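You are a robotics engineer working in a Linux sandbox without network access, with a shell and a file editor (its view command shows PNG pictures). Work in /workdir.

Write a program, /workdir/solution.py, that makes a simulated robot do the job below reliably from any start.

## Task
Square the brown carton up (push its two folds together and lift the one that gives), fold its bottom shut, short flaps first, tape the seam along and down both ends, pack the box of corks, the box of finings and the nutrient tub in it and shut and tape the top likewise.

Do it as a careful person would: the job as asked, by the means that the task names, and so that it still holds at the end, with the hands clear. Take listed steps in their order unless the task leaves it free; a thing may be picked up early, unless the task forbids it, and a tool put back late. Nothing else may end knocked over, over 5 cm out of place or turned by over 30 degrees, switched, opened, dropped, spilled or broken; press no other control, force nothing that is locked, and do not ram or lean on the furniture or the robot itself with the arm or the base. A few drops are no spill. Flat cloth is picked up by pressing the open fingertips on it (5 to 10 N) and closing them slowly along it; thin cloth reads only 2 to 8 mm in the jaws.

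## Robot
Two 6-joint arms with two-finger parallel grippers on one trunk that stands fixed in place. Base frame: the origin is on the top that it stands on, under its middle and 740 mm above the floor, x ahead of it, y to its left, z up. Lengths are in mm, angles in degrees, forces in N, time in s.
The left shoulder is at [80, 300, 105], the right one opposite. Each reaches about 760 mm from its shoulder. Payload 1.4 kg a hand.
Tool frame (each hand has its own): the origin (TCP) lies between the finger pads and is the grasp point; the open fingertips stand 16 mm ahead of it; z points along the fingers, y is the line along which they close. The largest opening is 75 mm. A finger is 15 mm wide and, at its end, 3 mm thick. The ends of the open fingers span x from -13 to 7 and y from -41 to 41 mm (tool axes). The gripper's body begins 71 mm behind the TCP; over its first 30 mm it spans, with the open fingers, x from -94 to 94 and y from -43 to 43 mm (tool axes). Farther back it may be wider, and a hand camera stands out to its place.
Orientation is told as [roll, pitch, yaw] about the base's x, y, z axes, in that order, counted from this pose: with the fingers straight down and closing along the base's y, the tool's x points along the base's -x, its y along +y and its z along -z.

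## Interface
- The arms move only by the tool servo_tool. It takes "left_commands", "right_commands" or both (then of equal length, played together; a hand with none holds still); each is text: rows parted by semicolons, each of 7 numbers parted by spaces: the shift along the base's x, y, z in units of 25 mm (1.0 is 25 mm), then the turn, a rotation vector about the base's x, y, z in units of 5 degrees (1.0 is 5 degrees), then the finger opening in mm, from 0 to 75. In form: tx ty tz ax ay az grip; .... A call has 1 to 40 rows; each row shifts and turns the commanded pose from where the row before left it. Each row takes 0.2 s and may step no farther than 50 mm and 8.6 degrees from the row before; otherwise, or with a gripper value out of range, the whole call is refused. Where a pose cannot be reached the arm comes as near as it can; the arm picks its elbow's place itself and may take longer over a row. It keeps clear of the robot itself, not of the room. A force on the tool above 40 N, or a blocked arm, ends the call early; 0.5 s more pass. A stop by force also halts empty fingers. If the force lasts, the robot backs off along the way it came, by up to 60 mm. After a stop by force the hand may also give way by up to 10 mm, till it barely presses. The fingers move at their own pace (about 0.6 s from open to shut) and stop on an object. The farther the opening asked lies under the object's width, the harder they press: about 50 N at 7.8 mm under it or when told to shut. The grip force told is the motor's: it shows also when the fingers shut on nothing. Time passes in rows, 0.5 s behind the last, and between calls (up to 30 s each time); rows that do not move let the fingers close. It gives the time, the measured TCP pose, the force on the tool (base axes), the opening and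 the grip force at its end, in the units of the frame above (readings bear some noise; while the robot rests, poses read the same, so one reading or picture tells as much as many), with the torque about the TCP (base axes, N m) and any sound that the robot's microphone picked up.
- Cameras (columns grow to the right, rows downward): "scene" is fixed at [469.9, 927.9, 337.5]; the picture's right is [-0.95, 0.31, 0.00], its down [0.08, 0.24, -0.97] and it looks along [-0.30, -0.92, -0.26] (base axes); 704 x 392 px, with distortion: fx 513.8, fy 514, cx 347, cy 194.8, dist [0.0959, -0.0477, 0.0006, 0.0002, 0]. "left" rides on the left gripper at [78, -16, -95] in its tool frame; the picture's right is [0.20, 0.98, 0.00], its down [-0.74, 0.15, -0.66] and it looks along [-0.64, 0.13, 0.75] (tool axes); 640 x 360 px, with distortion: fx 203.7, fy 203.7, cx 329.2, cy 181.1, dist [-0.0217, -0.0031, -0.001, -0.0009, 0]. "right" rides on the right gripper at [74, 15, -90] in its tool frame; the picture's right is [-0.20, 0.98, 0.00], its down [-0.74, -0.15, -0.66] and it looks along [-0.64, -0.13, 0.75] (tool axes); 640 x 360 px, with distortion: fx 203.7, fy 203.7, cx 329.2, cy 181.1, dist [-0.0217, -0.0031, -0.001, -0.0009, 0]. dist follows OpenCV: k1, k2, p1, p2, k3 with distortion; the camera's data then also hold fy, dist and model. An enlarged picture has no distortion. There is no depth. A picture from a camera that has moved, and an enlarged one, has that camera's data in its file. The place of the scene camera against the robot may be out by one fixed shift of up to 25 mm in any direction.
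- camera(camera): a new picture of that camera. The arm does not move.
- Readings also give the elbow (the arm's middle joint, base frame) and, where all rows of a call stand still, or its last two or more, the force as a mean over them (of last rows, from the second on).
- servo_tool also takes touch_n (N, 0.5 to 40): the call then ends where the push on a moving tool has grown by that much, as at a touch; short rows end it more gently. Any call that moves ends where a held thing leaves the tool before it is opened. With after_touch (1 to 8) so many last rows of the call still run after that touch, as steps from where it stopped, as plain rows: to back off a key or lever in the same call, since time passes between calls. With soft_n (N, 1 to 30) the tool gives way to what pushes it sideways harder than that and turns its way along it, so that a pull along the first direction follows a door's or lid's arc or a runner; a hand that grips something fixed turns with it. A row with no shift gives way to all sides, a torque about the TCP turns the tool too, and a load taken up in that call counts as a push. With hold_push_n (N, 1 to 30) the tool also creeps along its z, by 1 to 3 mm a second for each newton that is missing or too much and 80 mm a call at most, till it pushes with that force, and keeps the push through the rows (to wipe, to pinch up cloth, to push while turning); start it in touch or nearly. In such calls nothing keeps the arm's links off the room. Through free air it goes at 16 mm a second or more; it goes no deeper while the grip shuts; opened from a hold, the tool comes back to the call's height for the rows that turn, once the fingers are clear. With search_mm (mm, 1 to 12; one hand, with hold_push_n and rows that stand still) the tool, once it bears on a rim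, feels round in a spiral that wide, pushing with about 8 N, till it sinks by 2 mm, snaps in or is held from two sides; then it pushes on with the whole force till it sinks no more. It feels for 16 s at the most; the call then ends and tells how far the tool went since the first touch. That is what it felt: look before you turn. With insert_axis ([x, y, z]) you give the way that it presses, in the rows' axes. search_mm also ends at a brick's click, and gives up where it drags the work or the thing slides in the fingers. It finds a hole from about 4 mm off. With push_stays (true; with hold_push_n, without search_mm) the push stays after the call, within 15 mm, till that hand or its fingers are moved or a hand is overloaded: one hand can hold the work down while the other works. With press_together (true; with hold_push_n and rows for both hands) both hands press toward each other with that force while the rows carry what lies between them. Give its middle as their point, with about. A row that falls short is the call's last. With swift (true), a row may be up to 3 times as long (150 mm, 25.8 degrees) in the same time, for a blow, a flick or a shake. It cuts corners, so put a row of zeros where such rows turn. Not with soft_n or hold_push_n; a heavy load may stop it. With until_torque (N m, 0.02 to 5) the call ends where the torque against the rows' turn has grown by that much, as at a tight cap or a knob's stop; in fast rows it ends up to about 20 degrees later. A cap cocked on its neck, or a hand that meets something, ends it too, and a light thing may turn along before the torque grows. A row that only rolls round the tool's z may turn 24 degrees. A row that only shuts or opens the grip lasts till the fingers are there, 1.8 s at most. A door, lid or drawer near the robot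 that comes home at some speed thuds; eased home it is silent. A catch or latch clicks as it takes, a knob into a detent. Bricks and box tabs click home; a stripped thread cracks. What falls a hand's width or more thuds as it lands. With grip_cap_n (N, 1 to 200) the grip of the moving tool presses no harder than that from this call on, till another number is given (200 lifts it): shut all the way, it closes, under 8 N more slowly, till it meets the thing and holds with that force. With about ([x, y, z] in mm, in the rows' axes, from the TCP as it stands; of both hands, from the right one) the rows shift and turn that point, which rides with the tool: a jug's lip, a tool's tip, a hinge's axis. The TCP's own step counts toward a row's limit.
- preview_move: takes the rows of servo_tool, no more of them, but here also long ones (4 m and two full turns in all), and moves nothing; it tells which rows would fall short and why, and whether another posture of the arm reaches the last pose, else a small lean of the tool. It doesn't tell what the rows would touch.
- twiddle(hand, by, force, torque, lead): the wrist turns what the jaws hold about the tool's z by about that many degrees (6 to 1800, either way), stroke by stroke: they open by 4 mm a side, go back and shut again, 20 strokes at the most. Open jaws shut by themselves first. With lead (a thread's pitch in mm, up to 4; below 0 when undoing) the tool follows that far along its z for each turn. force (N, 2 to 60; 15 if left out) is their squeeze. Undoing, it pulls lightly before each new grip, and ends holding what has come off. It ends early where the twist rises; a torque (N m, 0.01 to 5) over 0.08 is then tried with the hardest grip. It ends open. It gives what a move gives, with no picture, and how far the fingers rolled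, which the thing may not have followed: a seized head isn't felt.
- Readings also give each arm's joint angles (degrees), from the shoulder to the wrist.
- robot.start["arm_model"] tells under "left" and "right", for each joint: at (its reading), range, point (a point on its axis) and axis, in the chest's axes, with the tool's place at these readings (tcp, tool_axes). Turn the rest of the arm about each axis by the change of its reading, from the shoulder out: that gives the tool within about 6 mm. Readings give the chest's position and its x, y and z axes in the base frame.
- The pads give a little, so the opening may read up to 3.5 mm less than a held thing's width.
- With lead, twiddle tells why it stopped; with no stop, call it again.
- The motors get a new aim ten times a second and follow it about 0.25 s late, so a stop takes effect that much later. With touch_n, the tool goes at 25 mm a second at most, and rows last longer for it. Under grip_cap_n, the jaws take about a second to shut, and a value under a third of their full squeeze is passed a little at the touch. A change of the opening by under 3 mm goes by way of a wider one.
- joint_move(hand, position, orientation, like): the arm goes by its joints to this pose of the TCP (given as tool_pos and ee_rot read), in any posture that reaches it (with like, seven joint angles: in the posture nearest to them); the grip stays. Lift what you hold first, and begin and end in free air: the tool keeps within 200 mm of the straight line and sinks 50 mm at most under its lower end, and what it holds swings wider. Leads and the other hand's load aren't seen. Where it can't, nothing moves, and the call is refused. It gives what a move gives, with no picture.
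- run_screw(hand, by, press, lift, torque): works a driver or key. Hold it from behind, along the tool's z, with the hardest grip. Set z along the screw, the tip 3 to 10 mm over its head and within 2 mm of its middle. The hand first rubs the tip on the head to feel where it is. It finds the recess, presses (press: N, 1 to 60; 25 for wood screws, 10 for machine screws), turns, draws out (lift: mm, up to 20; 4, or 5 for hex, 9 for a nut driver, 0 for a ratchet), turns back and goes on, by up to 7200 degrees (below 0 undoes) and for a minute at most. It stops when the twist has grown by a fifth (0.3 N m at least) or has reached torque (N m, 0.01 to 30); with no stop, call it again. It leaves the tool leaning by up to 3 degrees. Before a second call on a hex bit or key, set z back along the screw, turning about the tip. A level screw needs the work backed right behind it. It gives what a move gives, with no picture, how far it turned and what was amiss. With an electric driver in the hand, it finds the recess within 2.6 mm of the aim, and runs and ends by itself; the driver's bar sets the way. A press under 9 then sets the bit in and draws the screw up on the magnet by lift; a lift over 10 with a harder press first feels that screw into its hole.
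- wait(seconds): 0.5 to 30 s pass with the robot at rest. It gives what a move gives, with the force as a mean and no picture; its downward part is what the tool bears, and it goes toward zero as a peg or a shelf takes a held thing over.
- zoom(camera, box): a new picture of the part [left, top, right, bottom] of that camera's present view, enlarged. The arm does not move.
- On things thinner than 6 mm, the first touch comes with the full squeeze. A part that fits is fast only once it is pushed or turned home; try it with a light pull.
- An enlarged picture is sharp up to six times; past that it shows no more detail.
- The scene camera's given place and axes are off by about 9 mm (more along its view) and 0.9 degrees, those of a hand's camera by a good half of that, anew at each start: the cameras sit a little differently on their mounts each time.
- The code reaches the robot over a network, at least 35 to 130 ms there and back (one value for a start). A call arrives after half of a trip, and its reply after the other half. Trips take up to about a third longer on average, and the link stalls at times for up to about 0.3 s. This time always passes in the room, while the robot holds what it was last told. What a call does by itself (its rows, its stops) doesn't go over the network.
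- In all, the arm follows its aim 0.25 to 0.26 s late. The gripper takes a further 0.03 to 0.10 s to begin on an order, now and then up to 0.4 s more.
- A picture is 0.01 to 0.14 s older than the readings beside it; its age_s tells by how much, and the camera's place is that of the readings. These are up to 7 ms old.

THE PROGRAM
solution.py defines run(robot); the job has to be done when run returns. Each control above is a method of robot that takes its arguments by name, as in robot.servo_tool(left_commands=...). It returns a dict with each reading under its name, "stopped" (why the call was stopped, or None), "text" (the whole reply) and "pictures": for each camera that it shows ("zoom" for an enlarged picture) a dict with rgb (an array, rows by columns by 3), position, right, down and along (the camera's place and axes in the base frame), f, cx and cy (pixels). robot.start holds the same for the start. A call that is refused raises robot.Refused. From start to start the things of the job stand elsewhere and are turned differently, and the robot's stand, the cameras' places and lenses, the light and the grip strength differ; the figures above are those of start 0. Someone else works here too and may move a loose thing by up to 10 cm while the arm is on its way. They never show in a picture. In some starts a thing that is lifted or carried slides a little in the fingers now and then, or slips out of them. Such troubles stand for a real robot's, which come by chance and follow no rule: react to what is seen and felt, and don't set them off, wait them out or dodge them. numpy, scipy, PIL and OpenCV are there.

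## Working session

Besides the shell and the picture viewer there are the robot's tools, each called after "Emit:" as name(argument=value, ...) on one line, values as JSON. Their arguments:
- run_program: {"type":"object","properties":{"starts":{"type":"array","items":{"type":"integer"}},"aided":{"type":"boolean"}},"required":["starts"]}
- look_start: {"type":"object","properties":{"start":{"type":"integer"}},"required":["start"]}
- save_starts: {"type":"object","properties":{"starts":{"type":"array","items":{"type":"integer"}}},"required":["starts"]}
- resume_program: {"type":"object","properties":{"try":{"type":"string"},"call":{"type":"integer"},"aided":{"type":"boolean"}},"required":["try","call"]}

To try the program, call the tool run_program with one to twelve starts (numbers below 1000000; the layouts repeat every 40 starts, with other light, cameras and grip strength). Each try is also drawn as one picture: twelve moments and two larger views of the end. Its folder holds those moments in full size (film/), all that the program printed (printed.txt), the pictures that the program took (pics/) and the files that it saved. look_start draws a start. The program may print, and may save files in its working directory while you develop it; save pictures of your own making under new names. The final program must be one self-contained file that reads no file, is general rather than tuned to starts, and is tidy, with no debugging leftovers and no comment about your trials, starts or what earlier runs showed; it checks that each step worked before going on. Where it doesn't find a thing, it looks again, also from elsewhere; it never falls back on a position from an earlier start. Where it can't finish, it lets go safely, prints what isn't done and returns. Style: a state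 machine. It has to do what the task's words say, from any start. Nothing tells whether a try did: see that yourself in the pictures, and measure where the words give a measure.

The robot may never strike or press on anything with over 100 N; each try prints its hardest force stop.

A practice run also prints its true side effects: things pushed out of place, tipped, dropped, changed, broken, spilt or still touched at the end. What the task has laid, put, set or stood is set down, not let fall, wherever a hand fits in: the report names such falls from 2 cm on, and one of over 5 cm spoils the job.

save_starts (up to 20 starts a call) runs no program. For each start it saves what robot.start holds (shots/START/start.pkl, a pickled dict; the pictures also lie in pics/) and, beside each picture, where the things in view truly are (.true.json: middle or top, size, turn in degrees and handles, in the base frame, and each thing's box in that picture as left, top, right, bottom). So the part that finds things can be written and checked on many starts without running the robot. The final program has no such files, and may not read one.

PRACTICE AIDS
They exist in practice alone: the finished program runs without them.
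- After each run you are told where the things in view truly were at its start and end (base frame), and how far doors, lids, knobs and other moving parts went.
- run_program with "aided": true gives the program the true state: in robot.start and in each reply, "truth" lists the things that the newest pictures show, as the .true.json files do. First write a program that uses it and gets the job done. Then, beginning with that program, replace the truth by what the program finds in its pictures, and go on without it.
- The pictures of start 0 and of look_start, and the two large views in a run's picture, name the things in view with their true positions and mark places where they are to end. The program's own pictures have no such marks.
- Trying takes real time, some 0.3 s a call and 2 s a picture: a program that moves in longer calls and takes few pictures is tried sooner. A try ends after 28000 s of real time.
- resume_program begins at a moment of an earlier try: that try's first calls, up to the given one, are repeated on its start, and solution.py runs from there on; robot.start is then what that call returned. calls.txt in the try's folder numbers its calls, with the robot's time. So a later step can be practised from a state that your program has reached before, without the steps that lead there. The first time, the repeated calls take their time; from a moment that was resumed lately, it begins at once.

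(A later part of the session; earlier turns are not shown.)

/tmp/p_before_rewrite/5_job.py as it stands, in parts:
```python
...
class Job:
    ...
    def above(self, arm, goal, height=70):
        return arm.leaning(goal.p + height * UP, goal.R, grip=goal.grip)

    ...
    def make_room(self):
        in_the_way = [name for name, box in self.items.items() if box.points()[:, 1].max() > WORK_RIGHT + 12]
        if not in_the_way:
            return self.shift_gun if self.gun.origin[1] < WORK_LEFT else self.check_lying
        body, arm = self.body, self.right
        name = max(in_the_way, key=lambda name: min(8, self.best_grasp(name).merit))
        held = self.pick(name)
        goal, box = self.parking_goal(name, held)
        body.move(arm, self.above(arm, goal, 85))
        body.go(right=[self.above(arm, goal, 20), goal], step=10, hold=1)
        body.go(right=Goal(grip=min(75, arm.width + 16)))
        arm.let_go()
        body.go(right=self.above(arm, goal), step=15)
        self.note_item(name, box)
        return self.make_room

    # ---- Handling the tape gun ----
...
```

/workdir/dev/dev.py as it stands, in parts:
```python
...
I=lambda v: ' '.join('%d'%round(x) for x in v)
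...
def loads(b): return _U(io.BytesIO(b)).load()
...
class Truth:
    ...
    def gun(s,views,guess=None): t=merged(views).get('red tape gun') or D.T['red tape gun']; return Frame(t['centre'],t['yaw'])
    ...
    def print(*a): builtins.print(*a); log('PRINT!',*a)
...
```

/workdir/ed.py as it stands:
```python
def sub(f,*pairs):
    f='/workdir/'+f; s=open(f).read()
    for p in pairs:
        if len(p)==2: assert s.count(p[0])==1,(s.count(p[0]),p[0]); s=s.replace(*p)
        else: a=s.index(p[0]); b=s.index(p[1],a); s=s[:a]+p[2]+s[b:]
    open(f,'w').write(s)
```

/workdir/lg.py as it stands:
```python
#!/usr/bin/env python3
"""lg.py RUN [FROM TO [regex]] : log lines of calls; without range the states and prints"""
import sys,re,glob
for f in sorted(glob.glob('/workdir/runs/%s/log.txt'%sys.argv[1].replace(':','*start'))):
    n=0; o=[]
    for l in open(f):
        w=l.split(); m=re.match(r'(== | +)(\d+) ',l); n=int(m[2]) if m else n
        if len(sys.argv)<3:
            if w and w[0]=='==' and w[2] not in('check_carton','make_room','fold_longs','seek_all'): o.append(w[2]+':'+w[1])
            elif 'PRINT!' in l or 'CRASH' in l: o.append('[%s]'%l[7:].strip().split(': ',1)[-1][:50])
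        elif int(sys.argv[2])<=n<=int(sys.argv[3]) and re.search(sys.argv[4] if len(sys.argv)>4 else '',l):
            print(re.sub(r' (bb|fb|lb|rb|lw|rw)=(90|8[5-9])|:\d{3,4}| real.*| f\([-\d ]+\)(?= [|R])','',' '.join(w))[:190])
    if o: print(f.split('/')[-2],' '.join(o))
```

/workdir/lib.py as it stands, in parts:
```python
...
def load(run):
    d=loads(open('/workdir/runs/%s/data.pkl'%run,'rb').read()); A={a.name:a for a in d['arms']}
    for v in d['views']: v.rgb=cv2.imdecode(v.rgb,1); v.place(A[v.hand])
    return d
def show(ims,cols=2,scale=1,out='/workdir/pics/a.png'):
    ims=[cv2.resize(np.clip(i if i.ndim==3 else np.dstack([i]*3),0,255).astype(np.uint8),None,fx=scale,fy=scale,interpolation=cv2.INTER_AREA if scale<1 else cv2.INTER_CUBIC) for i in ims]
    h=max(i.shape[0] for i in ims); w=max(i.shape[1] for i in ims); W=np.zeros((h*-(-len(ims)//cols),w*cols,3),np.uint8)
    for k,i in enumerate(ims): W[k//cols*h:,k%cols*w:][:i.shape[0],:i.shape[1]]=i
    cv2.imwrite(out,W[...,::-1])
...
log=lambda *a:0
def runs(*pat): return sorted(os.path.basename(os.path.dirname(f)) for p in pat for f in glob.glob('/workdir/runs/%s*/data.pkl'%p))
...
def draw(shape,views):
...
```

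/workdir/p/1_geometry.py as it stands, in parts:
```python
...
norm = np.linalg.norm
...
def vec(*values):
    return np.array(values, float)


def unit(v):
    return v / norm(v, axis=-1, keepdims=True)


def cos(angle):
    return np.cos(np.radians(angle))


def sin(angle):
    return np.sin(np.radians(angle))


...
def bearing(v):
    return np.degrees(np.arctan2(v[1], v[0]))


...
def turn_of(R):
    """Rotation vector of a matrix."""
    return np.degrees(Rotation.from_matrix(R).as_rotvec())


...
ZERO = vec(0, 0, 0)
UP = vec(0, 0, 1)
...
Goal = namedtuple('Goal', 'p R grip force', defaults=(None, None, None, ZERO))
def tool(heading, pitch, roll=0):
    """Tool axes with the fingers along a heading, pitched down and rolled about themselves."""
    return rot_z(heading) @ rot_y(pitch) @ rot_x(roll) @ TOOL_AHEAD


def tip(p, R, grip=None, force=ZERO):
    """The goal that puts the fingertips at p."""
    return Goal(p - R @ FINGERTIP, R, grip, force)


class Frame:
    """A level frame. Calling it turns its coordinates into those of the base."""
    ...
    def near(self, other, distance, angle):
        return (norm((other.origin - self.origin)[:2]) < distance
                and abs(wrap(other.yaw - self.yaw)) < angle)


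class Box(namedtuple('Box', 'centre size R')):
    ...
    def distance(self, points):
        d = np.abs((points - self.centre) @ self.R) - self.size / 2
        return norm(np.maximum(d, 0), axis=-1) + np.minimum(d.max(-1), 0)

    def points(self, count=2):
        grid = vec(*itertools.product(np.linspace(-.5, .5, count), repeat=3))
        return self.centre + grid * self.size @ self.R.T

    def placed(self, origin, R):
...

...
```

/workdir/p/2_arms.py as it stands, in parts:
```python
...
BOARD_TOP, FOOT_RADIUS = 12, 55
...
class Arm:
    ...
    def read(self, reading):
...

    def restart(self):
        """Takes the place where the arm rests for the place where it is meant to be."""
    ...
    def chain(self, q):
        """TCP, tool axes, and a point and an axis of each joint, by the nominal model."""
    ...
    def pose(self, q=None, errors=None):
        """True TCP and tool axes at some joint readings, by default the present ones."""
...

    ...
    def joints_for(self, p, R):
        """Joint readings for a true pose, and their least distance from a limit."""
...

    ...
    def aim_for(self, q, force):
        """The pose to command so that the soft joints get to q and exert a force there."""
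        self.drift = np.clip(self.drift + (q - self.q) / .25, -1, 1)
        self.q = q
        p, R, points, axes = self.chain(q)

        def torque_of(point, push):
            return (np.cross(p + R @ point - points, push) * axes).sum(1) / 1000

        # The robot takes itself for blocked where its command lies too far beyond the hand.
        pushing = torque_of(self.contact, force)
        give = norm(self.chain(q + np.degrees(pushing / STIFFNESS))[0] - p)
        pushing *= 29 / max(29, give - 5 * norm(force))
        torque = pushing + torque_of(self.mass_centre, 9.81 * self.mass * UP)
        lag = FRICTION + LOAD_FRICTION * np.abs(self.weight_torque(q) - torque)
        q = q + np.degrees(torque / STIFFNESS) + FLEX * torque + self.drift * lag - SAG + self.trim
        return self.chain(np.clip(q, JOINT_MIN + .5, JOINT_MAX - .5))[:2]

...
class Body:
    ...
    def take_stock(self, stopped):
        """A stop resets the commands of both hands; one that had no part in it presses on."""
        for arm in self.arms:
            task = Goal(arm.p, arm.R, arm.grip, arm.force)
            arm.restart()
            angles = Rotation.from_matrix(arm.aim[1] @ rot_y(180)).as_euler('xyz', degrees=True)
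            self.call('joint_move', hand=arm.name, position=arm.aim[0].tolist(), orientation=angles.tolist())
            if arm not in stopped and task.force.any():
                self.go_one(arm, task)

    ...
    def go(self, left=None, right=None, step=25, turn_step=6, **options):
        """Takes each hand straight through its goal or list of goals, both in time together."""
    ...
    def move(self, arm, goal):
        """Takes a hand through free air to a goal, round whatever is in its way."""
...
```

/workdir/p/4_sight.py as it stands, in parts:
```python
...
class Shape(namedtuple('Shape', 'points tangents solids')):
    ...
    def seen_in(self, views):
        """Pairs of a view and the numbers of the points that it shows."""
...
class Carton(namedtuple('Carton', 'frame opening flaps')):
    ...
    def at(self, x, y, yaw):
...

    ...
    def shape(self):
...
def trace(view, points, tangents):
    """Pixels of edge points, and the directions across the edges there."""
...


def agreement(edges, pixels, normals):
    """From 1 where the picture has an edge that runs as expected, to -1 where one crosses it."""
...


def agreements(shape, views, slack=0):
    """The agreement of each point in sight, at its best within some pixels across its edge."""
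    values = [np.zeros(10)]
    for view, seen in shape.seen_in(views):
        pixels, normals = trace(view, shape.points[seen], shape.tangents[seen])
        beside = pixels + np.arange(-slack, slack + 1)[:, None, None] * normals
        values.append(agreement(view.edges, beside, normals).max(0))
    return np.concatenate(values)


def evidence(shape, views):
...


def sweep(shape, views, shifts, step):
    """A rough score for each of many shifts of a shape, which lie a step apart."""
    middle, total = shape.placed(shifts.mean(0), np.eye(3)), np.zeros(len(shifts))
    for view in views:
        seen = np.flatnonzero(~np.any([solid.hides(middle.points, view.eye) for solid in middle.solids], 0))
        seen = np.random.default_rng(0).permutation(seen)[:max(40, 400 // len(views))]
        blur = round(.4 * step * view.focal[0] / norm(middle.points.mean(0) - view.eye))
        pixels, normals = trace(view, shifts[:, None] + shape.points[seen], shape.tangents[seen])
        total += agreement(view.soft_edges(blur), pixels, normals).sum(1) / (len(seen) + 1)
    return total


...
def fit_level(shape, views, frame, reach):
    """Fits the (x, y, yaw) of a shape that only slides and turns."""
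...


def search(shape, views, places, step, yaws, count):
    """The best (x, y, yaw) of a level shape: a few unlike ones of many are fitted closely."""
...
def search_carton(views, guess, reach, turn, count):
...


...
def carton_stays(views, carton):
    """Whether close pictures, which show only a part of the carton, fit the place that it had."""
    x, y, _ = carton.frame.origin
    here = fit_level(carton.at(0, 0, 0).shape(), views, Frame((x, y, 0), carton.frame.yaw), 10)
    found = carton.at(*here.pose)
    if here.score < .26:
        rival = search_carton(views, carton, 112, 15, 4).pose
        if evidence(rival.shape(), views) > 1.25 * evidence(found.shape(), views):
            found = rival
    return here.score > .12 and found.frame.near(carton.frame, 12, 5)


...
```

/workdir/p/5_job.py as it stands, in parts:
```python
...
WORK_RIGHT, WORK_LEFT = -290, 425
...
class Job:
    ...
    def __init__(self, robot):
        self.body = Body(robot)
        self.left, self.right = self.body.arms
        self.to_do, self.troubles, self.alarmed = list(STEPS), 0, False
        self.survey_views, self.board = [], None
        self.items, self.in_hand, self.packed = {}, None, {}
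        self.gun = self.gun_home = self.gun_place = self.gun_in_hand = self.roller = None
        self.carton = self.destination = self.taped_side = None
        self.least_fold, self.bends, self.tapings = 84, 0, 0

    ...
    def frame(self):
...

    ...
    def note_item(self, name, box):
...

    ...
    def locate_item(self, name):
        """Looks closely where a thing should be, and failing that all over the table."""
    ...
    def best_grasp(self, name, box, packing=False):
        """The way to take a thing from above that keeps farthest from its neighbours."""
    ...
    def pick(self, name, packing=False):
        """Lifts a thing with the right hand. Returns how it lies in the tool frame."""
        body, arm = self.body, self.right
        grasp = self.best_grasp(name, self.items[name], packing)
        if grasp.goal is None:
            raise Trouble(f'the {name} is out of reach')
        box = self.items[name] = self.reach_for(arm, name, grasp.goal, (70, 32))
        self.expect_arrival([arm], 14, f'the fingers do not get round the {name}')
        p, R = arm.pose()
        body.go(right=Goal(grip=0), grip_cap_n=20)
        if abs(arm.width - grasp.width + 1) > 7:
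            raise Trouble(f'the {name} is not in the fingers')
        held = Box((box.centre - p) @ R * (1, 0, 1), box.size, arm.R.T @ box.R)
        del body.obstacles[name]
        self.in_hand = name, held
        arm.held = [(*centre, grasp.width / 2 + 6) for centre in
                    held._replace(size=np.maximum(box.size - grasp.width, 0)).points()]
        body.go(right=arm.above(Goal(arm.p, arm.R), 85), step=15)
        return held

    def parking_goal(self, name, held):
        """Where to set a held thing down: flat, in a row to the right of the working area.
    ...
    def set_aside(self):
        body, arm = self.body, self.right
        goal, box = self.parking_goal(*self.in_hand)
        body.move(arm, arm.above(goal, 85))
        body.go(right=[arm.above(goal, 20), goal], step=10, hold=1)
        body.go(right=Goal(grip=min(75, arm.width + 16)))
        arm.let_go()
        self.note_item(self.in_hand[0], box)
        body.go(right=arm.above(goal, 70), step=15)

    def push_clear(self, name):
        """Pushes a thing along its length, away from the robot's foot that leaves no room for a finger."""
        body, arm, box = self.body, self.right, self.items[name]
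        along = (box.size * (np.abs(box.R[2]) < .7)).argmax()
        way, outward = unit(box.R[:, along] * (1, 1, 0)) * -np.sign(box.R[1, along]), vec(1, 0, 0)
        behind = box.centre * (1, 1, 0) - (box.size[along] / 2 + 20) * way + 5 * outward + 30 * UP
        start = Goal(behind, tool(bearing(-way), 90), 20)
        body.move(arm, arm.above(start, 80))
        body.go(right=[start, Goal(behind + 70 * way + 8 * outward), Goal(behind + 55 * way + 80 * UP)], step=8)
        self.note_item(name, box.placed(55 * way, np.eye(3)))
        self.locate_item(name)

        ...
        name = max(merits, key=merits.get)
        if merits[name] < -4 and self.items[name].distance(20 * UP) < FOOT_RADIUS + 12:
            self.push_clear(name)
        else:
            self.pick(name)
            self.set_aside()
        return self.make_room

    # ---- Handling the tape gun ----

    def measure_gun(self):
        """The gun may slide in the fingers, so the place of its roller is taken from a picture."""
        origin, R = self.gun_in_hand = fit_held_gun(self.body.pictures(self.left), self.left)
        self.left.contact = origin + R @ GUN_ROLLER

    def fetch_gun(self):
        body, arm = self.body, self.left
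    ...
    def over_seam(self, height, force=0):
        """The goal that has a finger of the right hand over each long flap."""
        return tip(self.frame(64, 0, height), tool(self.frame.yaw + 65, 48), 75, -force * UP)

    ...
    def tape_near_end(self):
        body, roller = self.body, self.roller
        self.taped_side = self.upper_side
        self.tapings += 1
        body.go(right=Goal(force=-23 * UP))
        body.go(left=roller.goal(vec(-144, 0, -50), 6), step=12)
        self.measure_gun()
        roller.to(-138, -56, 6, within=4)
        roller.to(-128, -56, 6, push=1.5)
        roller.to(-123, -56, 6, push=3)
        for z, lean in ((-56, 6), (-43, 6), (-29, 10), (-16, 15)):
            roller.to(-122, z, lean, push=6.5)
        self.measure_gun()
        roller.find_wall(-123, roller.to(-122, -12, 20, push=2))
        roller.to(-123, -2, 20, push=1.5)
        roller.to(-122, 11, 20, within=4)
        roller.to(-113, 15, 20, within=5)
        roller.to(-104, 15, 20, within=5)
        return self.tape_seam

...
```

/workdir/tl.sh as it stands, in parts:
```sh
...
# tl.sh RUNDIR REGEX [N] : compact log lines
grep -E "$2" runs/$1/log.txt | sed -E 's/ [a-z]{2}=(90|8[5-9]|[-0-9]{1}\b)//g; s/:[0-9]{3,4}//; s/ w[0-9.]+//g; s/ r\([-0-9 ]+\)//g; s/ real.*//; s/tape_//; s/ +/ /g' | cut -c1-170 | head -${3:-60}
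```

```bash
cd /workdir && cat > /tmp/t5.py <<'E'
exec(open('/workdir/lib.py').read())
import re,collections
G=collections.defaultdict(list)
for r in runs('066','061','062','064'):
    d=loads(open('/workdir/runs/%s/data.pkl'%r,'rb').read())
    L=[m for l in open('/workdir/runs/%s/log.txt'%r) if re.match(r'  \d+ ',l) for m in re.findall(r' ([LR])\([-\d ]+\) e\([-\d ]+\) r\([-\d ]+\) w[-\d.]+(?: F\([-\d ]+\) f\(([-\d ]+)\))?',l)]
    assert len(L)==len(d['track']),(r,len(L),len(d['track']))
    for (tag,name,q,m,drift,F,mass,qc,*_),(h,f) in zip(d['track'],L):
        if f and norm(F)>2:
            a=getattr(B,name); (p,R),(pc,Rc)=a.chain(m)[:2],a.chain(qc)[:2]; f=norm(vec(*map(float,f.split())))
            G[tag.split(':')[0],name,round(norm(F)),p[2]>160+130*(mass>.2)].append((norm(p-pc)-5*f,norm(p-pc),f,norm(turn_of(R@Rc.T))))
for k,v in G.items():
    v=np.array(v)
    if v[:,0].max()>28: print(k,len(v),np.percentile(v[:,0],(50,90)),v[v[:,0].argsort()[-2:]].round().tolist())
E
OMP_NUM_THREADS=1 python3 /tmp/t5.py
```

```text
('fold_bottom_longs', 'left', 9, np.True_) 66 [28.2 31.8] [[35.0, 71.0, 7.0, 14.0], [35.0, 76.0, 8.0, 15.0]]
('fold_bottom_longs', 'right', 9, np.True_) 33 [22.  27.9] [[29.0, 75.0, 9.0, 14.0], [31.0, 76.0, 9.0, 15.0]]
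('hold_shut', 'right', 13, np.True_) 34 [21.1 27.5] [[31.0, 82.0, 10.0, 16.0], [32.0, 82.0, 10.0, 17.0]]
('tape_near_end', 'right', 19, np.True_) 69 [26.9 32.9] [[35.0, 90.0, 11.0, 19.0], [35.0, 106.0, 14.0, 22.0]]
('fold_top_shorts', 'right', 15, np.False_) 12 [16.7 28.8] [[30.0, 90.0, 12.0, 19.0], [33.0, 93.0, 12.0, 19.0]]
('fold_top_longs', 'left', 10, np.False_) 15 [23.2 28.7] [[30.0, 66.0, 7.0, 12.0], [30.0, 65.0, 7.0, 13.0]]
('fold_top_longs', 'left', 8, np.False_) 15 [27.6 34.5] [[35.0, 71.0, 7.0, 14.0], [35.0, 70.0, 7.0, 13.0]]
('fold_top_longs', 'right', 9, np.False_) 15 [23.7 28.1] [[28.0, 78.0, 10.0, 16.0], [32.0, 73.0, 8.0, 14.0]]
('hold_shut', 'right', 13, np.False_) 15 [23.1 33.4] [[34.0, 79.0, 9.0, 16.0], [36.0, 86.0, 10.0, 16.0]]
('tape_near_end', 'right', 19, np.False_) 9 [30.6 39.9] [[40.0, 91.0, 10.0, 18.0], [40.0, 90.0, 10.0, 17.0]]
('tape_near_end', 'left', 6, np.False_) 39 [15.9 25.3] [[29.0, 82.0, 11.0, 22.0], [29.0, 86.0, 11.0, 23.0]]
('tape_seam', 'right', 14, np.False_) 13 [ 5.8 28. ] [[29.0, 90.0, 12.0, 18.0], [31.0, 91.0, 12.0, 18.0]]
('tape_far_end', 'right', 20, np.False_) 13 [17.1 28.1] [[29.0, 94.0, 13.0, 19.0], [37.0, 107.0, 14.0, 22.0]]
('tape_near_end', 'left', 8, np.True_) 52 [17.7 24.3] [[26.0, 55.0, 6.0, 17.0], [28.0, 64.0, 7.0, 18.0]]
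('tape_near_end', 'right', 20, np.True_) 17 [24.9 29.2] [[29.0, 90.0, 12.0, 20.0], [31.0, 71.0, 8.0, 15.0]]
('tape_near_end', 'right', 23, np.True_) 67 [17.8 24.6] [[28.0, 124.0, 19.0, 29.0], [32.0, 132.0, 20.0, 30.0]]
('tape_near_end', 'right', 23, np.False_) 61 [24.1 29.3] [[32.0, 119.0, 17.0, 24.0], [34.0, 111.0, 16.0, 23.0]]
```

```bash
cd /workdir && cat >> /tmp/t5.py <<'E'
for k,v in G.items():
    v=np.array(v)
    if v[:,1].max()>110: print('BIG',k,v[v[:,1].argsort()[-5:]].round().tolist())
for r,ns in (('066_start3004',(567,682)),('066_start3013',(795,))):
    d=loads(open('/workdir/runs/%s/data.pkl'%r,'rb').read())
    print([(round(norm(B.right.chain(m)[0]-B.right.chain(qc)[0])),round(norm(F))) for tag,name,q,m,drift,F,mass,qc,*_ in d['track'] if name=='right' and 'near_end' in tag]); print([(qc.round(),m.round()) for tag,name,q,m,drift,F,mass,qc,*_ in d['track'] if name=='right' and 'near_end' in tag][5:7])
a=B.right
for z in (197,123):
  for hd,pitch in ((65,48),(65,55),(65,62),(55,55),(75,55),(75,62)):
    g=tip(Frame((320,55,z),12)(64,0,0),tool(12+hd,pitch),75); q,m=a.joints_for(g.p,g.R); a.q=q; p0,R0=a.aim_for(q,ZERO); p,R=a.aim_for(q,-10*UP); print(z,hd,pitch,q.round(),round(m),norm(p-p0).round(),norm(turn_of(R@R0.T)).round())
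E
OMP_NUM_THREADS=1 python3 /tmp/t5.py | grep -v "^('"
```

```text
BIG ('square_up', 'left', 23, np.False_) [[7.0, 104.0, 19.0, 26.0], [-5.0, 105.0, 22.0, 26.0], [-9.0, 106.0, 23.0, 26.0], [13.0, 114.0, 20.0, 27.0], [7.0, 120.0, 23.0, 29.0]]
BIG ('square_up', 'left', 25, np.False_) [[-2.0, 110.0, 22.0, 28.0], [-2.0, 113.0, 23.0, 29.0], [-7.0, 114.0, 24.0, 29.0], [3.0, 122.0, 24.0, 29.0], [5.0, 128.0, 25.0, 31.0]]
BIG ('square_up', 'left', 24, np.False_) [[-6.0, 102.0, 21.0, 26.0], [-17.0, 104.0, 24.0, 26.0], [-13.0, 106.0, 24.0, 27.0], [4.0, 114.0, 22.0, 27.0], [-6.0, 119.0, 25.0, 29.0]]
BIG ('tape_near_end', 'right', 19, np.True_) [[13.0, 108.0, 19.0, 23.0], [19.0, 109.0, 18.0, 23.0], [20.0, 110.0, 18.0, 25.0], [26.0, 111.0, 17.0, 24.0], [31.0, 111.0, 16.0, 24.0]]
BIG ('tape_far_end', 'right', 20, np.True_) [[16.0, 111.0, 19.0, 25.0], [7.0, 112.0, 21.0, 25.0], [12.0, 112.0, 20.0, 25.0], [12.0, 112.0, 20.0, 25.0], [23.0, 113.0, 18.0, 25.0]]
BIG ('take_stock', 'right', 20, np.True_) [[7.0, 112.0, 21.0, 25.0]]
BIG ('tape_far_end', 'right', 20, np.False_) [[12.0, 117.0, 21.0, 26.0], [17.0, 117.0, 20.0, 25.0], [17.0, 117.0, 20.0, 26.0], [23.0, 118.0, 19.0, 25.0], [18.0, 118.0, 20.0, 26.0]]
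BIG ('tape_near_end', 'right', 20, np.True_) [[29.0, 90.0, 12.0, 20.0], [26.0, 91.0, 13.0, 20.0], [24.0, 94.0, 14.0, 22.0], [18.0, 109.0, 18.0, 26.0], [15.0, 111.0, 19.0, 27.0]]
BIG ('tape_near_end', 'right', 23, np.True_) [[32.0, 132.0, 20.0, 30.0], [16.0, 132.0, 23.0, 32.0], [23.0, 133.0, 22.0, 30.0], [28.0, 133.0, 21.0, 30.0], [19.0, 137.0, 24.0, 32.0]]
BIG ('tape_near_end', 'right', 23, np.False_) [[24.0, 136.0, 22.0, 29.0], [26.0, 137.0, 22.0, 28.0], [16.0, 138.0, 24.0, 29.0], [23.0, 139.0, 23.0, 29.0], [23.0, 139.0, 23.0, 29.0]]
[(119, 23), (120, 23), (121, 23), (126, 23), (121, 23), (120, 23), (118, 23), (137, 23), (4, 0), (134, 23), (132, 23), (126, 23), (119, 23), (4, 0), (133, 23), (128, 23), (123, 23), (116, 23), (127, 23), (128, 23), (133, 23)]
[(array([ 42.,  31., -20.,  73.,  20., -31.]), array([ 42.,  24., -26.,  57.,  24., -31.])), (array([ 42.,  31., -20.,  72.,  19., -31.]), array([ 42.,  24., -26.,  57.,  24., -31.]))]
[(122, 23), (124, 23), (126, 23), (129, 23), (124, 23), (125, 23), (123, 23), (5, 0), (133, 23), (128, 23), (123, 23), (115, 23), (126, 23), (128, 23), (134, 23), (132, 23), (126, 23), (122, 23), (116, 23), (125, 23), (126, 23), (132, 23)]
[(array([ 43.,  32., -21.,  73.,  17., -27.]), array([ 43.,  25., -27.,  56.,  21., -26.])), (array([ 43.,  32., -22.,  72.,  17., -27.]), array([ 43.,  25., -27.,  56.,  21., -26.]))]
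197 65 48 [ 43.  24. -28.  57.  22. -27.] 31 64.0 14.0
197 65 55 [ 45.  33. -46.  71.  18. -28.] 17 54.0 12.0
197 65 62 [ 46.  49. -77.  92.  14. -28.] -4 30.0 4.0
197 55 55 [ 46.  30. -40.  66.  12. -18.] 22 57.0 13.0
197 75 55 [ 43.  39. -56.  80.  24. -38.] 8 51.0 11.0
197 75 62 [ 45.  49. -77.  94.  18. -38.] -6 30.0 4.0
123 65 48 [ 43.  21.  -7.  38.  22. -27.] 50 69.0 14.0
123 65 55 [ 45.  27. -19.  50.  18. -28.] 38 61.0 12.0
123 65 62 [ 46.  35. -33.  63.  14. -28.] 25 52.0 10.0
123 55 55 [ 46.  25. -16.  46.  12. -18.] 42 63.0 13.0
123 75 55 [ 43.  30. -24.  56.  24. -38.] 32 57.0 11.0
123 75 62 [ 45.  37. -38.  68.  18. -38.] 20 50.0 10.0
```

```bash
cd /workdir && python3 - <<'E'
from ed import sub
sub('p/2_arms.py',("pushing *= 29 / max(29, give - 5 * norm(force))","pushing /= max(1, give / 125, (give - 5 * norm(force)) / 29)"),
("""            arm.restart()
            angles""","""            arm.restart()
            arm.aim = arm.aim_for(arm.q, ZERO)
            angles"""))
sub('p/5_job.py',("tool(self.frame.yaw + 65, 48)","tool(self.frame.yaw + 65, 51)"),("Goal(force=-23 * UP)","Goal(force=-21 * UP)"))
E
cat > stays.py <<'E'
exec(open('/workdir/lib.py').read())
import re
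ims=[]
for r in runs(*sys.argv[1].split(',')):
    d=load(r); n=0; o=[]
    for l in open('runs/%s/log.txt'%r):
        m=re.match(r'  (\d+) (\w+)',l)
        if m: n=int(m[1]); tag=m[2]
        if 'carton_stays' in l and re.search(sys.argv[2],tag):
            V=[v for v in d['views'] if n<v.n<=n+3]; c=loads(d['states'][n])[0].carton
            x,y,_=c.frame.origin; h=fit_level(c.at(0,0,0).shape(),V,Frame((x,y,0),c.frame.yaw),10); ok=carton_stays(V,c)
            o.append('%s%s %.2f(%s)'%('' if ok else '!!',tag[:8],h.score,I(h.pose-(x,y,c.frame.yaw))))
            if not ok:
                rv=search_carton(V,c,112,15,4); print('  rival',rv.score,rv.pose.frame.origin-c.frame.origin,evidence(rv.pose.shape(),V),evidence(c.at(*h.pose).shape(),V)); ims+=draw(c.shape(),V)+draw(rv.pose.shape(),V)
    print(r[-4:],*o)
if ims: show(ims[:4],2,.8)
E
OMP_NUM_THREADS=1 python3 stays.py 066 .
```

```text
  rival 0.5312051658532865 [-70.4 -18.    0. ] 59.21023430154641 45.759667762882025
  rival 0.46225819875317575 [-37.  -16.2   0. ] 71.12640348512605 46.854758841846206
3004 drag 0.23(1 2 0) square_u 0.34(-2 -2 0) stand_up 0.34(-1 -1 0) fold_bot 0.38(1 0 1) slide_ca 0.35(3 0 0) fold_bot 0.40(-2 1 0) turn_ove 0.32(-1 0 -1) pack 0.38(-1 1 0) pack 0.39(-1 1 0) pack 0.35(-2 2 0) !!fold_top 0.17(3 1 0) !!fold_top 0.21(4 -1 -1)
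3006 drag 0.25(-5 1 0) square_u 0.31(-2 -1 0) stand_up 0.41(0 1 0) fold_bot 0.43(0 0 0) slide_ca 0.41(-1 -2 0) fold_bot 0.37(-2 2 -2) turn_ove 0.43(-1 -1 0) pack 0.39(-1 1 0) pack 0.38(-1 1 0) pack 0.39(-1 1 0) fold_top 0.30(1 1 -1)
3008 drag 0.24(0 0 0) square_u 0.26(0 -2 0) stand_up 0.37(-1 -1 0) fold_bot 0.36(-1 -2 1) slide_ca 0.39(1 -1 0) fold_bot 0.38(0 1 -2) turn_ove 0.32(-1 -2 1) pack 0.35(-1 1 0) pack 0.34(0 1 0) pack 0.34(1 1 0) fold_top 0.21(2 0 -1)
3012 drag 0.24(-2 1 0) square_u 0.29(-1 0 0) stand_up 0.29(0 0 0) fold_bot 0.33(0 -2 1) slide_ca 0.34(0 -3 -1) fold_bot 0.42(1 1 -1) fold_bot 0.48(-4 0 0) turn_ove 0.45(-1 -1 -1) pack 0.38(-2 3 0) pack 0.33(-3 2 1) pack 0.32(-2 3 0) fold_top 0.27(1 1 -1)
  rival 0.6210676861760595 [-54.7 -16.8   0. ] 70.8389217965009 50.75852417121321
  rival 0.549217039184585 [-49.1 -15.6   0. ] 65.6641967970696 49.19005835321126
3013 drag 0.33(-1 0 0) square_u 0.35(-2 1 1) stand_up 0.39(1 2 0) fold_bot 0.36(2 -3 1) slide_ca 0.38(-2 -4 0) fold_bot 0.38(-1 -2 2) turn_ove 0.38(0 0 -1) pack 0.32(1 2 0) pack 0.29(1 2 0) pack 0.35(0 2 1) !!fold_top 0.23(2 1 -1) !!fold_top 0.20(1 1 0) hold_aga 0.43(-2 3 0)
3017 drag 0.25(-1 0 0) square_u 0.31(-2 -2 1) stand_up 0.36(1 -1 0) fold_bot 0.55(-1 -3 1) slide_ca 0.30(0 -2 -1) fold_bot 0.42(2 -2 2) turn_ove 0.37(-2 -1 0) pack 0.36(-1 2 0) pack 0.29(0 2 -1) pack 0.32(0 2 0) fold_top 0.26(3 -1 -2)
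3018 drag 0.28(-1 0 0) drag 0.32(-1 -1 1) square_u 0.36(-3 -2 -1) stand_up 0.47(-1 1 0) fold_bot 0.35(-1 -4 1) slide_ca 0.36(-1 -2 -1) fold_bot 0.44(1 0 -1) turn_ove 0.52(-2 0 -1) pack 0.25(1 1 -1) pack 0.30(0 1 0) pack 0.23(1 1 0) fold_top 0.30(3 -2 -1)
3029
```

View /workdir/pics/a.png

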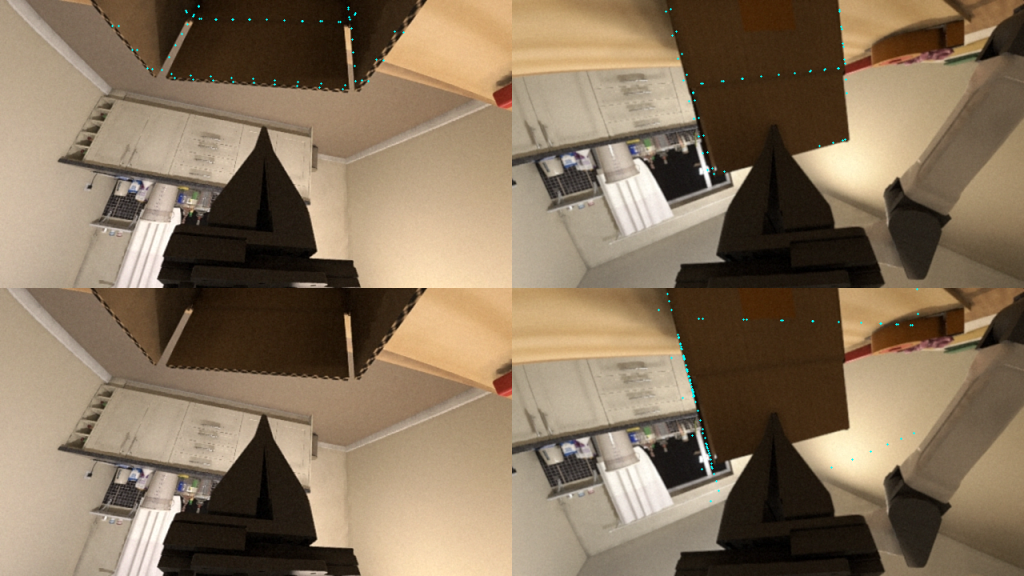

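```bash
cd /workdir && python3 - <<'E'
from ed import sub
sub('p/4_sight.py',("def agreements(shape, views, slack=0):","def sweep(",'''def agreements(shape, views, slack=0, spacing=.01):
    """The agreement of each point in sight, at its best within some pixels across its edge.

    Of points that lie closer in a picture than a spacing, only one counts.
    """
    values = [np.zeros(10)]
    for view, seen in shape.seen_in(views):
        pixels, normals = trace(view, shape.points[seen], shape.tangents[seen])
        beside = pixels + np.arange(-slack, slack + 1)[:, None, None] * normals
        apart = np.unique(pixels // spacing @ (1, 1e6), return_index=True)[1]
        values.append(agreement(view.edges, beside, normals).max(0)[apart])
    return np.concatenate(values)


def evidence(shape, views, spacing=.01):
    return (agreements(shape, views, 1, spacing) - .08).sum()


'''),("if evidence(rival.shape(), views) > 1.25 * evidence(found.shape(), views):","if evidence(rival.shape(), views, 10) > 1.3 * evidence(found.shape(), views, 10):"))
E
cat > stays2.py <<'E'
exec(open('/workdir/lib.py').read())
import re,collections
rng=np.random.default_rng(0); C=collections.Counter()
for r in runs(*sys.argv[1].split(',')):
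    d=load(r); n=0
    for l in open('runs/%s/log.txt'%r):
        m=re.match(r'  (\d+) (\w+)',l)
        if m: n=int(m[1]); tag=m[2]
        if 'carton_stays' in l:
            V=[v for v in d['views'] if n<v.n<=n+3]; c=loads(d['states'][n])[0].carton
            x,y,_=c.frame.origin; a=rng.uniform(0,360); s=rng.uniform(40,100)
            C['n']+=1; C['false '+tag]+=not carton_stays(V,c); C['miss '+tag]+=bool(carton_stays(V,c.at(x+s*cos(a),y+s*sin(a),c.frame.yaw)))
print({k:v for k,v in C.items() if v})
E
export OMP_NUM_THREADS=1; (python3 stays2.py 066_start3004,066_start3006,066_start3008 & python3 stays2.py 066_start3013,066_start3012,066_start3018; wait); ./lg.py 066:3029 95 330 '==|PRINT|find_item|>>|pick|set_aside' | cut -c1-110 | sed -E 's/ \|.*//; s/ r\([-0-9 ]+\)//' | awk 'NR<90'
```

```text
{'n': 34, 'miss fold_bottom_shorts': 1}
{'n': 37}
# find_item box of corks (119 -54 31) y81 t82 s0.65 1s
# find_item box of finings (389 -103 37) y45 t0 s0.58 1s
# find_item nutrient tub (175 104 46) y0 t1 s0.69 1s
== 99 make_room t=132
PRINT! make_room: the box of corks does not seem to be where it was
== 103 recover t=156
== 108 seek_all t=168
# find_item box of corks (99 -2 29) y87 t1 s0.64 0s
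# find_item box of finings (388 -104 37) y44 t1 s0.63 0s
# find_item nutrient tub (176 103 47) y0 t1 s0.65 0s
== 154 make_room t=247
163 pick R(391 -101 45) e(1 2 2) w35.7
164 pick R(393 -99 125) e(2 2 -3) w35.7
165 set_aside R(244 -322 120) e(2 0 0) w35.7
166 set_aside R(240 -322 35) e(-1 0 1) w35.7
167 set_aside R(240 -322 35) e(-1 0 1) w51.7
168 set_aside R(244 -323 106) e(2 -1 1) w51.7
== 168 make_room t=271
176 pick R(176 106 55) e(1 2 -3) w49.0
177 pick R(177 107 140) e(1 1 -3) w49.0
>> stopped in row 18 (right hand): the held thing left the tool; the commanded pose is now the measured one
180 set_aside R(326 -322 125) e(0 0 0) w3.8
PRINT! make_room: a move ended early (stopped in row 18 (right hand): the held thing left the tool; the comman
== 181 recover t=292
== 186 seek_all t=306
# find_item box of corks (98 -1 30) y87 t2 s0.55 0s
# find_item box of finings (234 -322 27) y0 t1 s0.57 0s
# find_item nutrient tub (411 -318 20) y72 t88 s0.60 0s
== 232 make_room t=383
>> right hand out of reach, approached as far as the arm can: row 3 (row 3: the arm would meet the robot's bod
PRINT! make_room: a move ended early (out of reach)
== 242 recover t=399
== 249 seek_all t=415
# find_item box of corks (99 -1 29) y87 t1 s0.57 0s
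# find_item box of finings (235 -322 28) y179 t0 s0.63 0s
# find_item nutrient tub (411 -317 21) y73 t89 s0.57 0s
== 295 make_room t=499
303 pick R(96 1 31) e(0 0 -3) w47.5
304 pick R(98 5 116) e(2 3 -3) w47.5
305 set_aside R(301 -203 108) e(2 -2 -3) w47.5
306 set_aside R(296 -203 25) e(-3 -3 -1) w47.1
307 set_aside R(299 -203 24) e(0 -2 -2) w63.5
308 set_aside R(302 -202 94) e(3 -1 -2) w63.5
== 308 make_room t=525
316 pick R(297 -203 24) e(0 -1 -3) w46.7
317 pick R(299 -203 109) e(2 0 -3) w46.7
318 set_aside R(300 -201 110) e(1 -1 -1) w46.7
319 set_aside R(298 -200 24) e(-1 0 -1) w46.7
320 set_aside R(298 -201 24) e(-1 -1 -2) w62.7
321 set_aside R(301 -199 94) e(2 1 -2) w62.7
== 321 make_room t=543
329 pick R(299 -200 25) e(0 1 -2) w46.7
330 pick R(301 -200 109) e(3 1 -3) w46.7
```

```bash
cd /workdir && python3 - <<'E'
from ed import sub
sub('p/5_job.py',("    def push_clear(self, name):","    # ---- Handling the tape gun",'''    def push_clear(self, name, way):
        """Pushes a thing along its length, away from the robot's foot that leaves no room for a finger."""
        body, arm, box = self.body, self.right, self.items[name]
        outward = unit(box.centre * LEVEL)
        behind = box.centre * LEVEL - (np.abs(way @ box.R) @ box.size / 2 + 20) * way + 5 * outward + 30 * UP
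        start = Goal(behind, tool(bearing(-way), 90), 20)
        body.move(arm, arm.above(start, 80))
        body.go(right=[start, Goal(behind + 70 * way + 8 * outward), Goal(behind + 55 * way + 80 * UP)], step=8)
        self.note_item(name, box.placed(55 * way, np.eye(3)))
        self.locate_item(name)

    def is_parked(self, name):
        box = self.items[name]
        return (norm(box.centre - self.set_down.get(name, ZERO)) < 25 and box.points()[:, 1].max() < WORK_RIGHT + 15
                and self.best_grasp(name, box, packing=True).goal)

    def make_room(self):
        """Moves the thing that is easiest to take, though not the same one twice running."""
        merits = {name: min(8, self.best_grasp(name, box).merit)
                  for name, box in self.items.items() if not self.is_parked(name)}
        if not merits:
            return self.check_carton if self.gun.near(self.gun_place, 25, 12) else self.shift_gun
        name = self.last_moved = max(merits, key=lambda name: (name != self.last_moved, merits[name]))
        box = self.items[name]
        length = unit(box.R[:, (box.size * (np.abs(box.R[2]) < .7)).argmax()] * LEVEL)
        if merits[name] < 2 and box.distance(20 * UP) < FOOT_RADIUS + 28 and abs(length @ unit(box.centre)) < .6:
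            self.push_clear(name, length * np.sign(length @ (1, -1, 0)))
        else:
            self.pick(name)
            self.set_aside()
        return self.make_room

'''),("""        self.note_item(self.in_hand[0], box)
""","""        self.note_item(name, box)
        self.set_down[name] = box.centre
"""),("""        body, arm = self.body, self.right
        goal, box = self.parking_goal(*self.in_hand)
""","""        body, arm, (name, held) = self.body, self.right, self.in_hand
        goal, box = self.parking_goal(name, held)
"""),("self.items, self.in_hand, self.packed = {}, None, {}\n","self.items, self.set_down, self.packed = {}, {}, {}\n        self.in_hand = self.last_moved = None\n"))
E
grep -n "^ZERO\|^UP\|UP =" p/1_geometry.py; grep -c "(1, 1, 0)" p/*.py;  ./lg.py 066:3018 190 270 '==|PRINT|find_item|refit|>>|pick|reach' | cut -c1-110 | sed -E 's/ \|.*//' ; ./lg.py 066:3012 262 300 | cut -c1-200 | sed -E 's/ r\([-0-9 ]+\)//g; s/ w[0-9.]+//g' | head -20
```

```text
71:ZERO = vec(0, 0, 0)
72:UP = vec(0, 0, 1)
p/1_geometry.py:0
p/2_arms.py:0
p/3_cameras.py:0
p/4_sight.py:2
p/5_job.py:2
191 reach_for R(506 -86 87) e(14 4 2) r(1 -3 0) w71.8
# refit_item 0.58 d(-1 -6 0) s0.65 0s
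198 reach_for R(492 -92 80) e(1 4 -4) r(0 0 0) w71.8
203 reach_for R(474 -101 50) e(-17 -5 -2) r(-1 4 0) w71.8
PRINT! make_room: the fingers do not get round the nutrient tub
== 204 recover t=328
== 211 seek_all t=348
# find_item box of corks (264 -321 23) y0 t0 s0.71 0s
# find_item box of finings (367 -322 27) y0 t0 s0.56 0s
# find_item nutrient tub (483 -102 40) y0 t0 s0.60 0s
== 257 make_room t=424
259 reach_for R(485 -100 124) e(0 1 2) r(0 0 0) w74.9
# refit_item 0.67 d(4 -2 0) s0.60 0s
262 reach_for R(497 -100 82) e(9 4 -1) r(1 -2 0) w71.8
# refit_item 0.64 d(-2 1 0) s0.60 0s
269 reach_for R(475 -108 55) e(-10 -5 4) r(-1 2 0) w71.8
270 pick R(471 -109 52) e(-15 -5 1) r(-2 3 0) w49.5
262 inspect L(353 175 231) e(1 -1 -3) | C(317 51 139) y12
263 inspect R(426 -119 310) e(3 0 -2) | C(317 51 139) y12
# find_carton (319 48 189) y12.5 o88 f(0 91 1 88) s0.34 8s
== 266 fold_longs t=527
== 266 fold_bottom_longs t=527
267 fold_bottom_longs R(402 -66 253) e(2 3 -2) | C(317 51 139) y12
269 fold_bottom_longs L(326 161 252) e(3 0 -2) | C(317 51 139) y12
# carton_stays True s0.34 0s
273 fold_bottom_longs L(336 96 238) e(-3 0 -6) F(1 -4 -4) R(359 14 243) e(0 1 -2) F(-1 4 -4) | bb=35 fb=39 C(318 50 138) y12
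274 fold_bottom_longs L(344 70 193) e(0 0 -5) F(0 0 -9) R(355 42 193) e(1 4 -6) F(0 0 -9) | C(318 50 138) y12
276 fold_bottom_longs L(322 97 193) e(0 0 -5) F(0 0 -9) | C(318 50 138) y12
== 276 hold_shut t=562
277 hold_shut R(387 57 194) e(5 -3 -6) F(0 0 -13) | ft=1 C(318 52 138) y12
278 hold_shut L(312 150 266) e(3 -1 1) | ft=1 C(318 53 138) y12
== 279 check_shut t=568
280 inspect L(233 155 277) e(1 -1 -3) | ft=1 C(317 53 138) y12
283 inspect L(341 162 245) e(1 -1 -2) | ft=1 C(317 53 138) y12
# find_carton (317 50 189) y13.8 o89 f(3 20 0 94) s0.42 3s
PRINT! check_shut: a long flap has sprung up again
== 286 recover t=581
```

```bash
cd /workdir && sed -i 's/^UP = vec(0, 0, 1)$/UP = vec(0, 0, 1)\nLEVEL = vec(1, 1, 0)/' p/1_geometry.py && sed -i 's/\* (1, 1, 0)/* LEVEL/g' p/4_sight.py p/5_job.py && cat > /tmp/t6.py <<'E'
exec(open('/workdir/lib.py').read())
import collections
A=[]
for r in runs('066','061'):
    d=loads(open('/workdir/runs/%s/data.pkl'%r,'rb').read())
    for tag,name,q,m,drift,F,mass,qc,*_ in d['track']:
        if norm(F)==0 and tag.split(':')[0] in('reach_for','settle','pick','inspect','roam','set_aside'):
            a=getattr(B,name); e=norm(a.chain(m)[0]-a.chain(q)[0]); A.append((q[2],e))
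            if r=='066_start3018' and q[2]<-55: print(tag,q.round(),(qc-q).round(1),(m-q).round(1),round(e))
A=np.array(A)
for lo in range(-75,-30,5): m=(A[:,0]>=lo)&(A[:,0]<lo+5); print(lo,m.sum(),np.percentile(A[m,1],(50,90,100)) if m.any() else '')
d=load('066_start3012'); V=[v for v in d['views'] if 280<v.n<286]; c=loads(d['states'][280])[0].carton
show(draw(c.shape(),V),2,.8)
E
OMP_NUM_THREADS=1 python3 /tmp/t6.py
```

```text
reach_for:1463 [ 36.  48. -57.  80.  -8.  43.] [ 0.4  1.4 -1.   0.8 -0.8  0.7] [-0.2  1.8 -2.4 -2.4 -0.3 -0.1] 17
reach_for:1466 [ 36.  56. -62.  81.  -8.  43.] [ 0.3  1.4 -1.   0.8 -0.3  0.4] [-0.   0.5 -1.7 -9.1 -0.6  0.1] 44
settle:415 [ 36.  56. -62.  81.  -8.  43.] [ 0.3 -1.4  0.6  1.8  0.8 -0.3] [-0.  -0.4  0.7 -7.   0.4 -0. ] 28
settle:415 [ 36.  56. -62.  81.  -8.  43.] [ 0.3  1.4 -1.   2.8 -0.8 -0.2] [-0.   0.8 -1.4 -7.6 -0.2 -0. ] 36
settle:415 [ 36.  56. -62.  81.  -8.  43.] [ 0.3 -1.4  0.6  3.8  0.5 -0.2] [-0.  -0.   0.  -7.3 -0.3 -0. ] 31
settle:415 [ 36.  56. -62.  81.  -8.  43.] [ 0.3 -0.9  0.5  4.8  0.8 -0.1] [-0.  -0.  -0.7 -6.7  0.2 -0. ] 31
reach_for:1463 [ 37.  50. -60.  79.  -6.  33.] [-0.3  1.4 -1.   0.8  0.8  0.7] [-0.   0.3 -0.4 -3.2  0.2 -0. ] 15
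reach_for:1466 [ 37.  53. -57.  74.  -5.  33.] [-0.4  1.4  0.6 -0.8  0.8  0.6] [ 0.  -0.7  1.6 -0.8  0.4  0.2] 2
reach_for:1478 [ 37.  59. -60.  76.  -5.  33.] [-0.4  1.5 -1.   0.8  0.8 -0.1] [-0.   0.9 -0.6 -2.5  0.4  0.3] 12
pick:1490 [ 37.  59. -60.  76.  -5.  33.] [-0.4  1.5 -1.   0.8  0.8 -0.1] [-0.1  1.4 -1.6 -2.4  0.3  0.3] 14
pick:1498 [ 37.  49. -61.  76.  -5.  33.] [-0.3 -1.4 -1.   0.9  0.5 -0.1] [-0.2 -0.4 -1.1 -1.5  0.1  0.3] 14
-75 0 
-70 4 [4.6 6.8 7.2]
-65 11 [14.7 35.9 44.2]
-60 11 [ 3.2 14.3 17.4]
-55 35 [ 2.5 13.2 15.7]
-50 14 [ 8.2 14.1 14.6]
-45 15 [ 3.9 10.1 17.1]
-40 17 [ 2.5  8.4 14.7]
-35 41 [2.7 5.3 7.7]
```

View /workdir/pics/a.png

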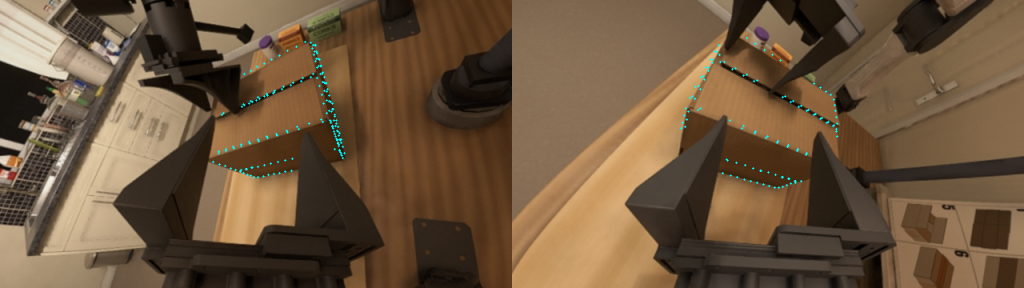

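```bash
cd /workdir && ./lg.py 066:3018 112 124 | cut -c1-110 | sed -E 's/ \|.*//';  ./lg.py 066:3018 124 204 'find_item|refit|reach|settle|pick'| cut -c1-110 | sed -E 's/ \|.*//'
```

```text
112 set_aside R(268 -322 97) e(3 0 0) r(0 0 0) w62.8
== 112 make_room t=179
113 reach_for R(481 0 112) e(16 9 -2) r(1 -3 0) w74.9
# refit_item 0.66 d(7 5 0) s0.52 0s
116 reach_for R(509 21 84) e(37 25 8) r(6 -8 0) w59.7
117 settle R(494 14 79) e(22 18 3) r(4 -5 0) w59.7
118 settle R(502 17 79) e(30 22 3) r(5 -7 0) w57.3
119 settle R(498 14 79) e(26 18 3) r(4 -6 0) w57.3
120 settle R(497 15 82) e(25 19 6) r(4 -6 0) w57.3
# refit_item 0.39 d(4 6 0) s0.52 0s
PRINT! make_room: the box of finings does not seem to be where it was
== 123 recover t=193
# find_item box of corks (264 -321 24) y0 t0 s0.70 0s
# find_item box of finings (466 3 35) y5 t1 s0.58 0s
# find_item nutrient tub (489 -91 41) y0 t1 s0.65 0s
175 reach_for R(481 13 113) e(12 9 1) r(2 -2 0) w74.5
# refit_item 0.54 d(12 1 0) s0.65 0s
178 reach_for R(479 5 72) e(-2 0 -2) r(0 0 0) w59.7
# refit_item 0.54 d(0 0 0) s0.65 0s
181 reach_for R(488 12 37) e(9 8 -5) r(2 -1 0) w58.1
182 pick R(491 12 38) e(12 9 -4) r(2 -2 0) w35.9
183 pick R(490 9 138) e(8 4 10) r(2 -2 0) w35.9
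188 reach_for R(492 -93 124) e(2 -3 2) r(0 0 0) w74.9
# refit_item 0.60 d(2 1 0) s0.65 0s
191 reach_for R(506 -86 87) e(14 4 2) r(1 -3 0) w71.8
192 settle R(506 -86 82) e(14 4 -2) r(1 -3 0) w71.8
193 settle R(503 -87 84) e(11 4 -1) r(1 -2 0) w71.8
194 settle R(501 -87 84) e(9 3 -1) r(1 -2 0) w71.8
195 settle R(503 -84 83) e(11 6 -1) r(1 -3 0) w71.8
# refit_item 0.58 d(-1 -6 0) s0.65 0s
198 reach_for R(492 -92 80) e(1 4 -4) r(0 0 0) w71.8
199 settle R(501 -94 91) e(10 2 7) r(1 -3 0) w71.8
200 settle R(494 -94 81) e(3 2 -3) r(0 -1 0) w71.8
201 settle R(497 -95 86) e(6 1 1) r(1 -1 0) w71.8
202 settle R(490 -95 77) e(0 1 -7) r(0 0 0) w71.8
203 reach_for R(474 -101 50) e(-17 -5 -2) r(-1 4 0) w71.8
```

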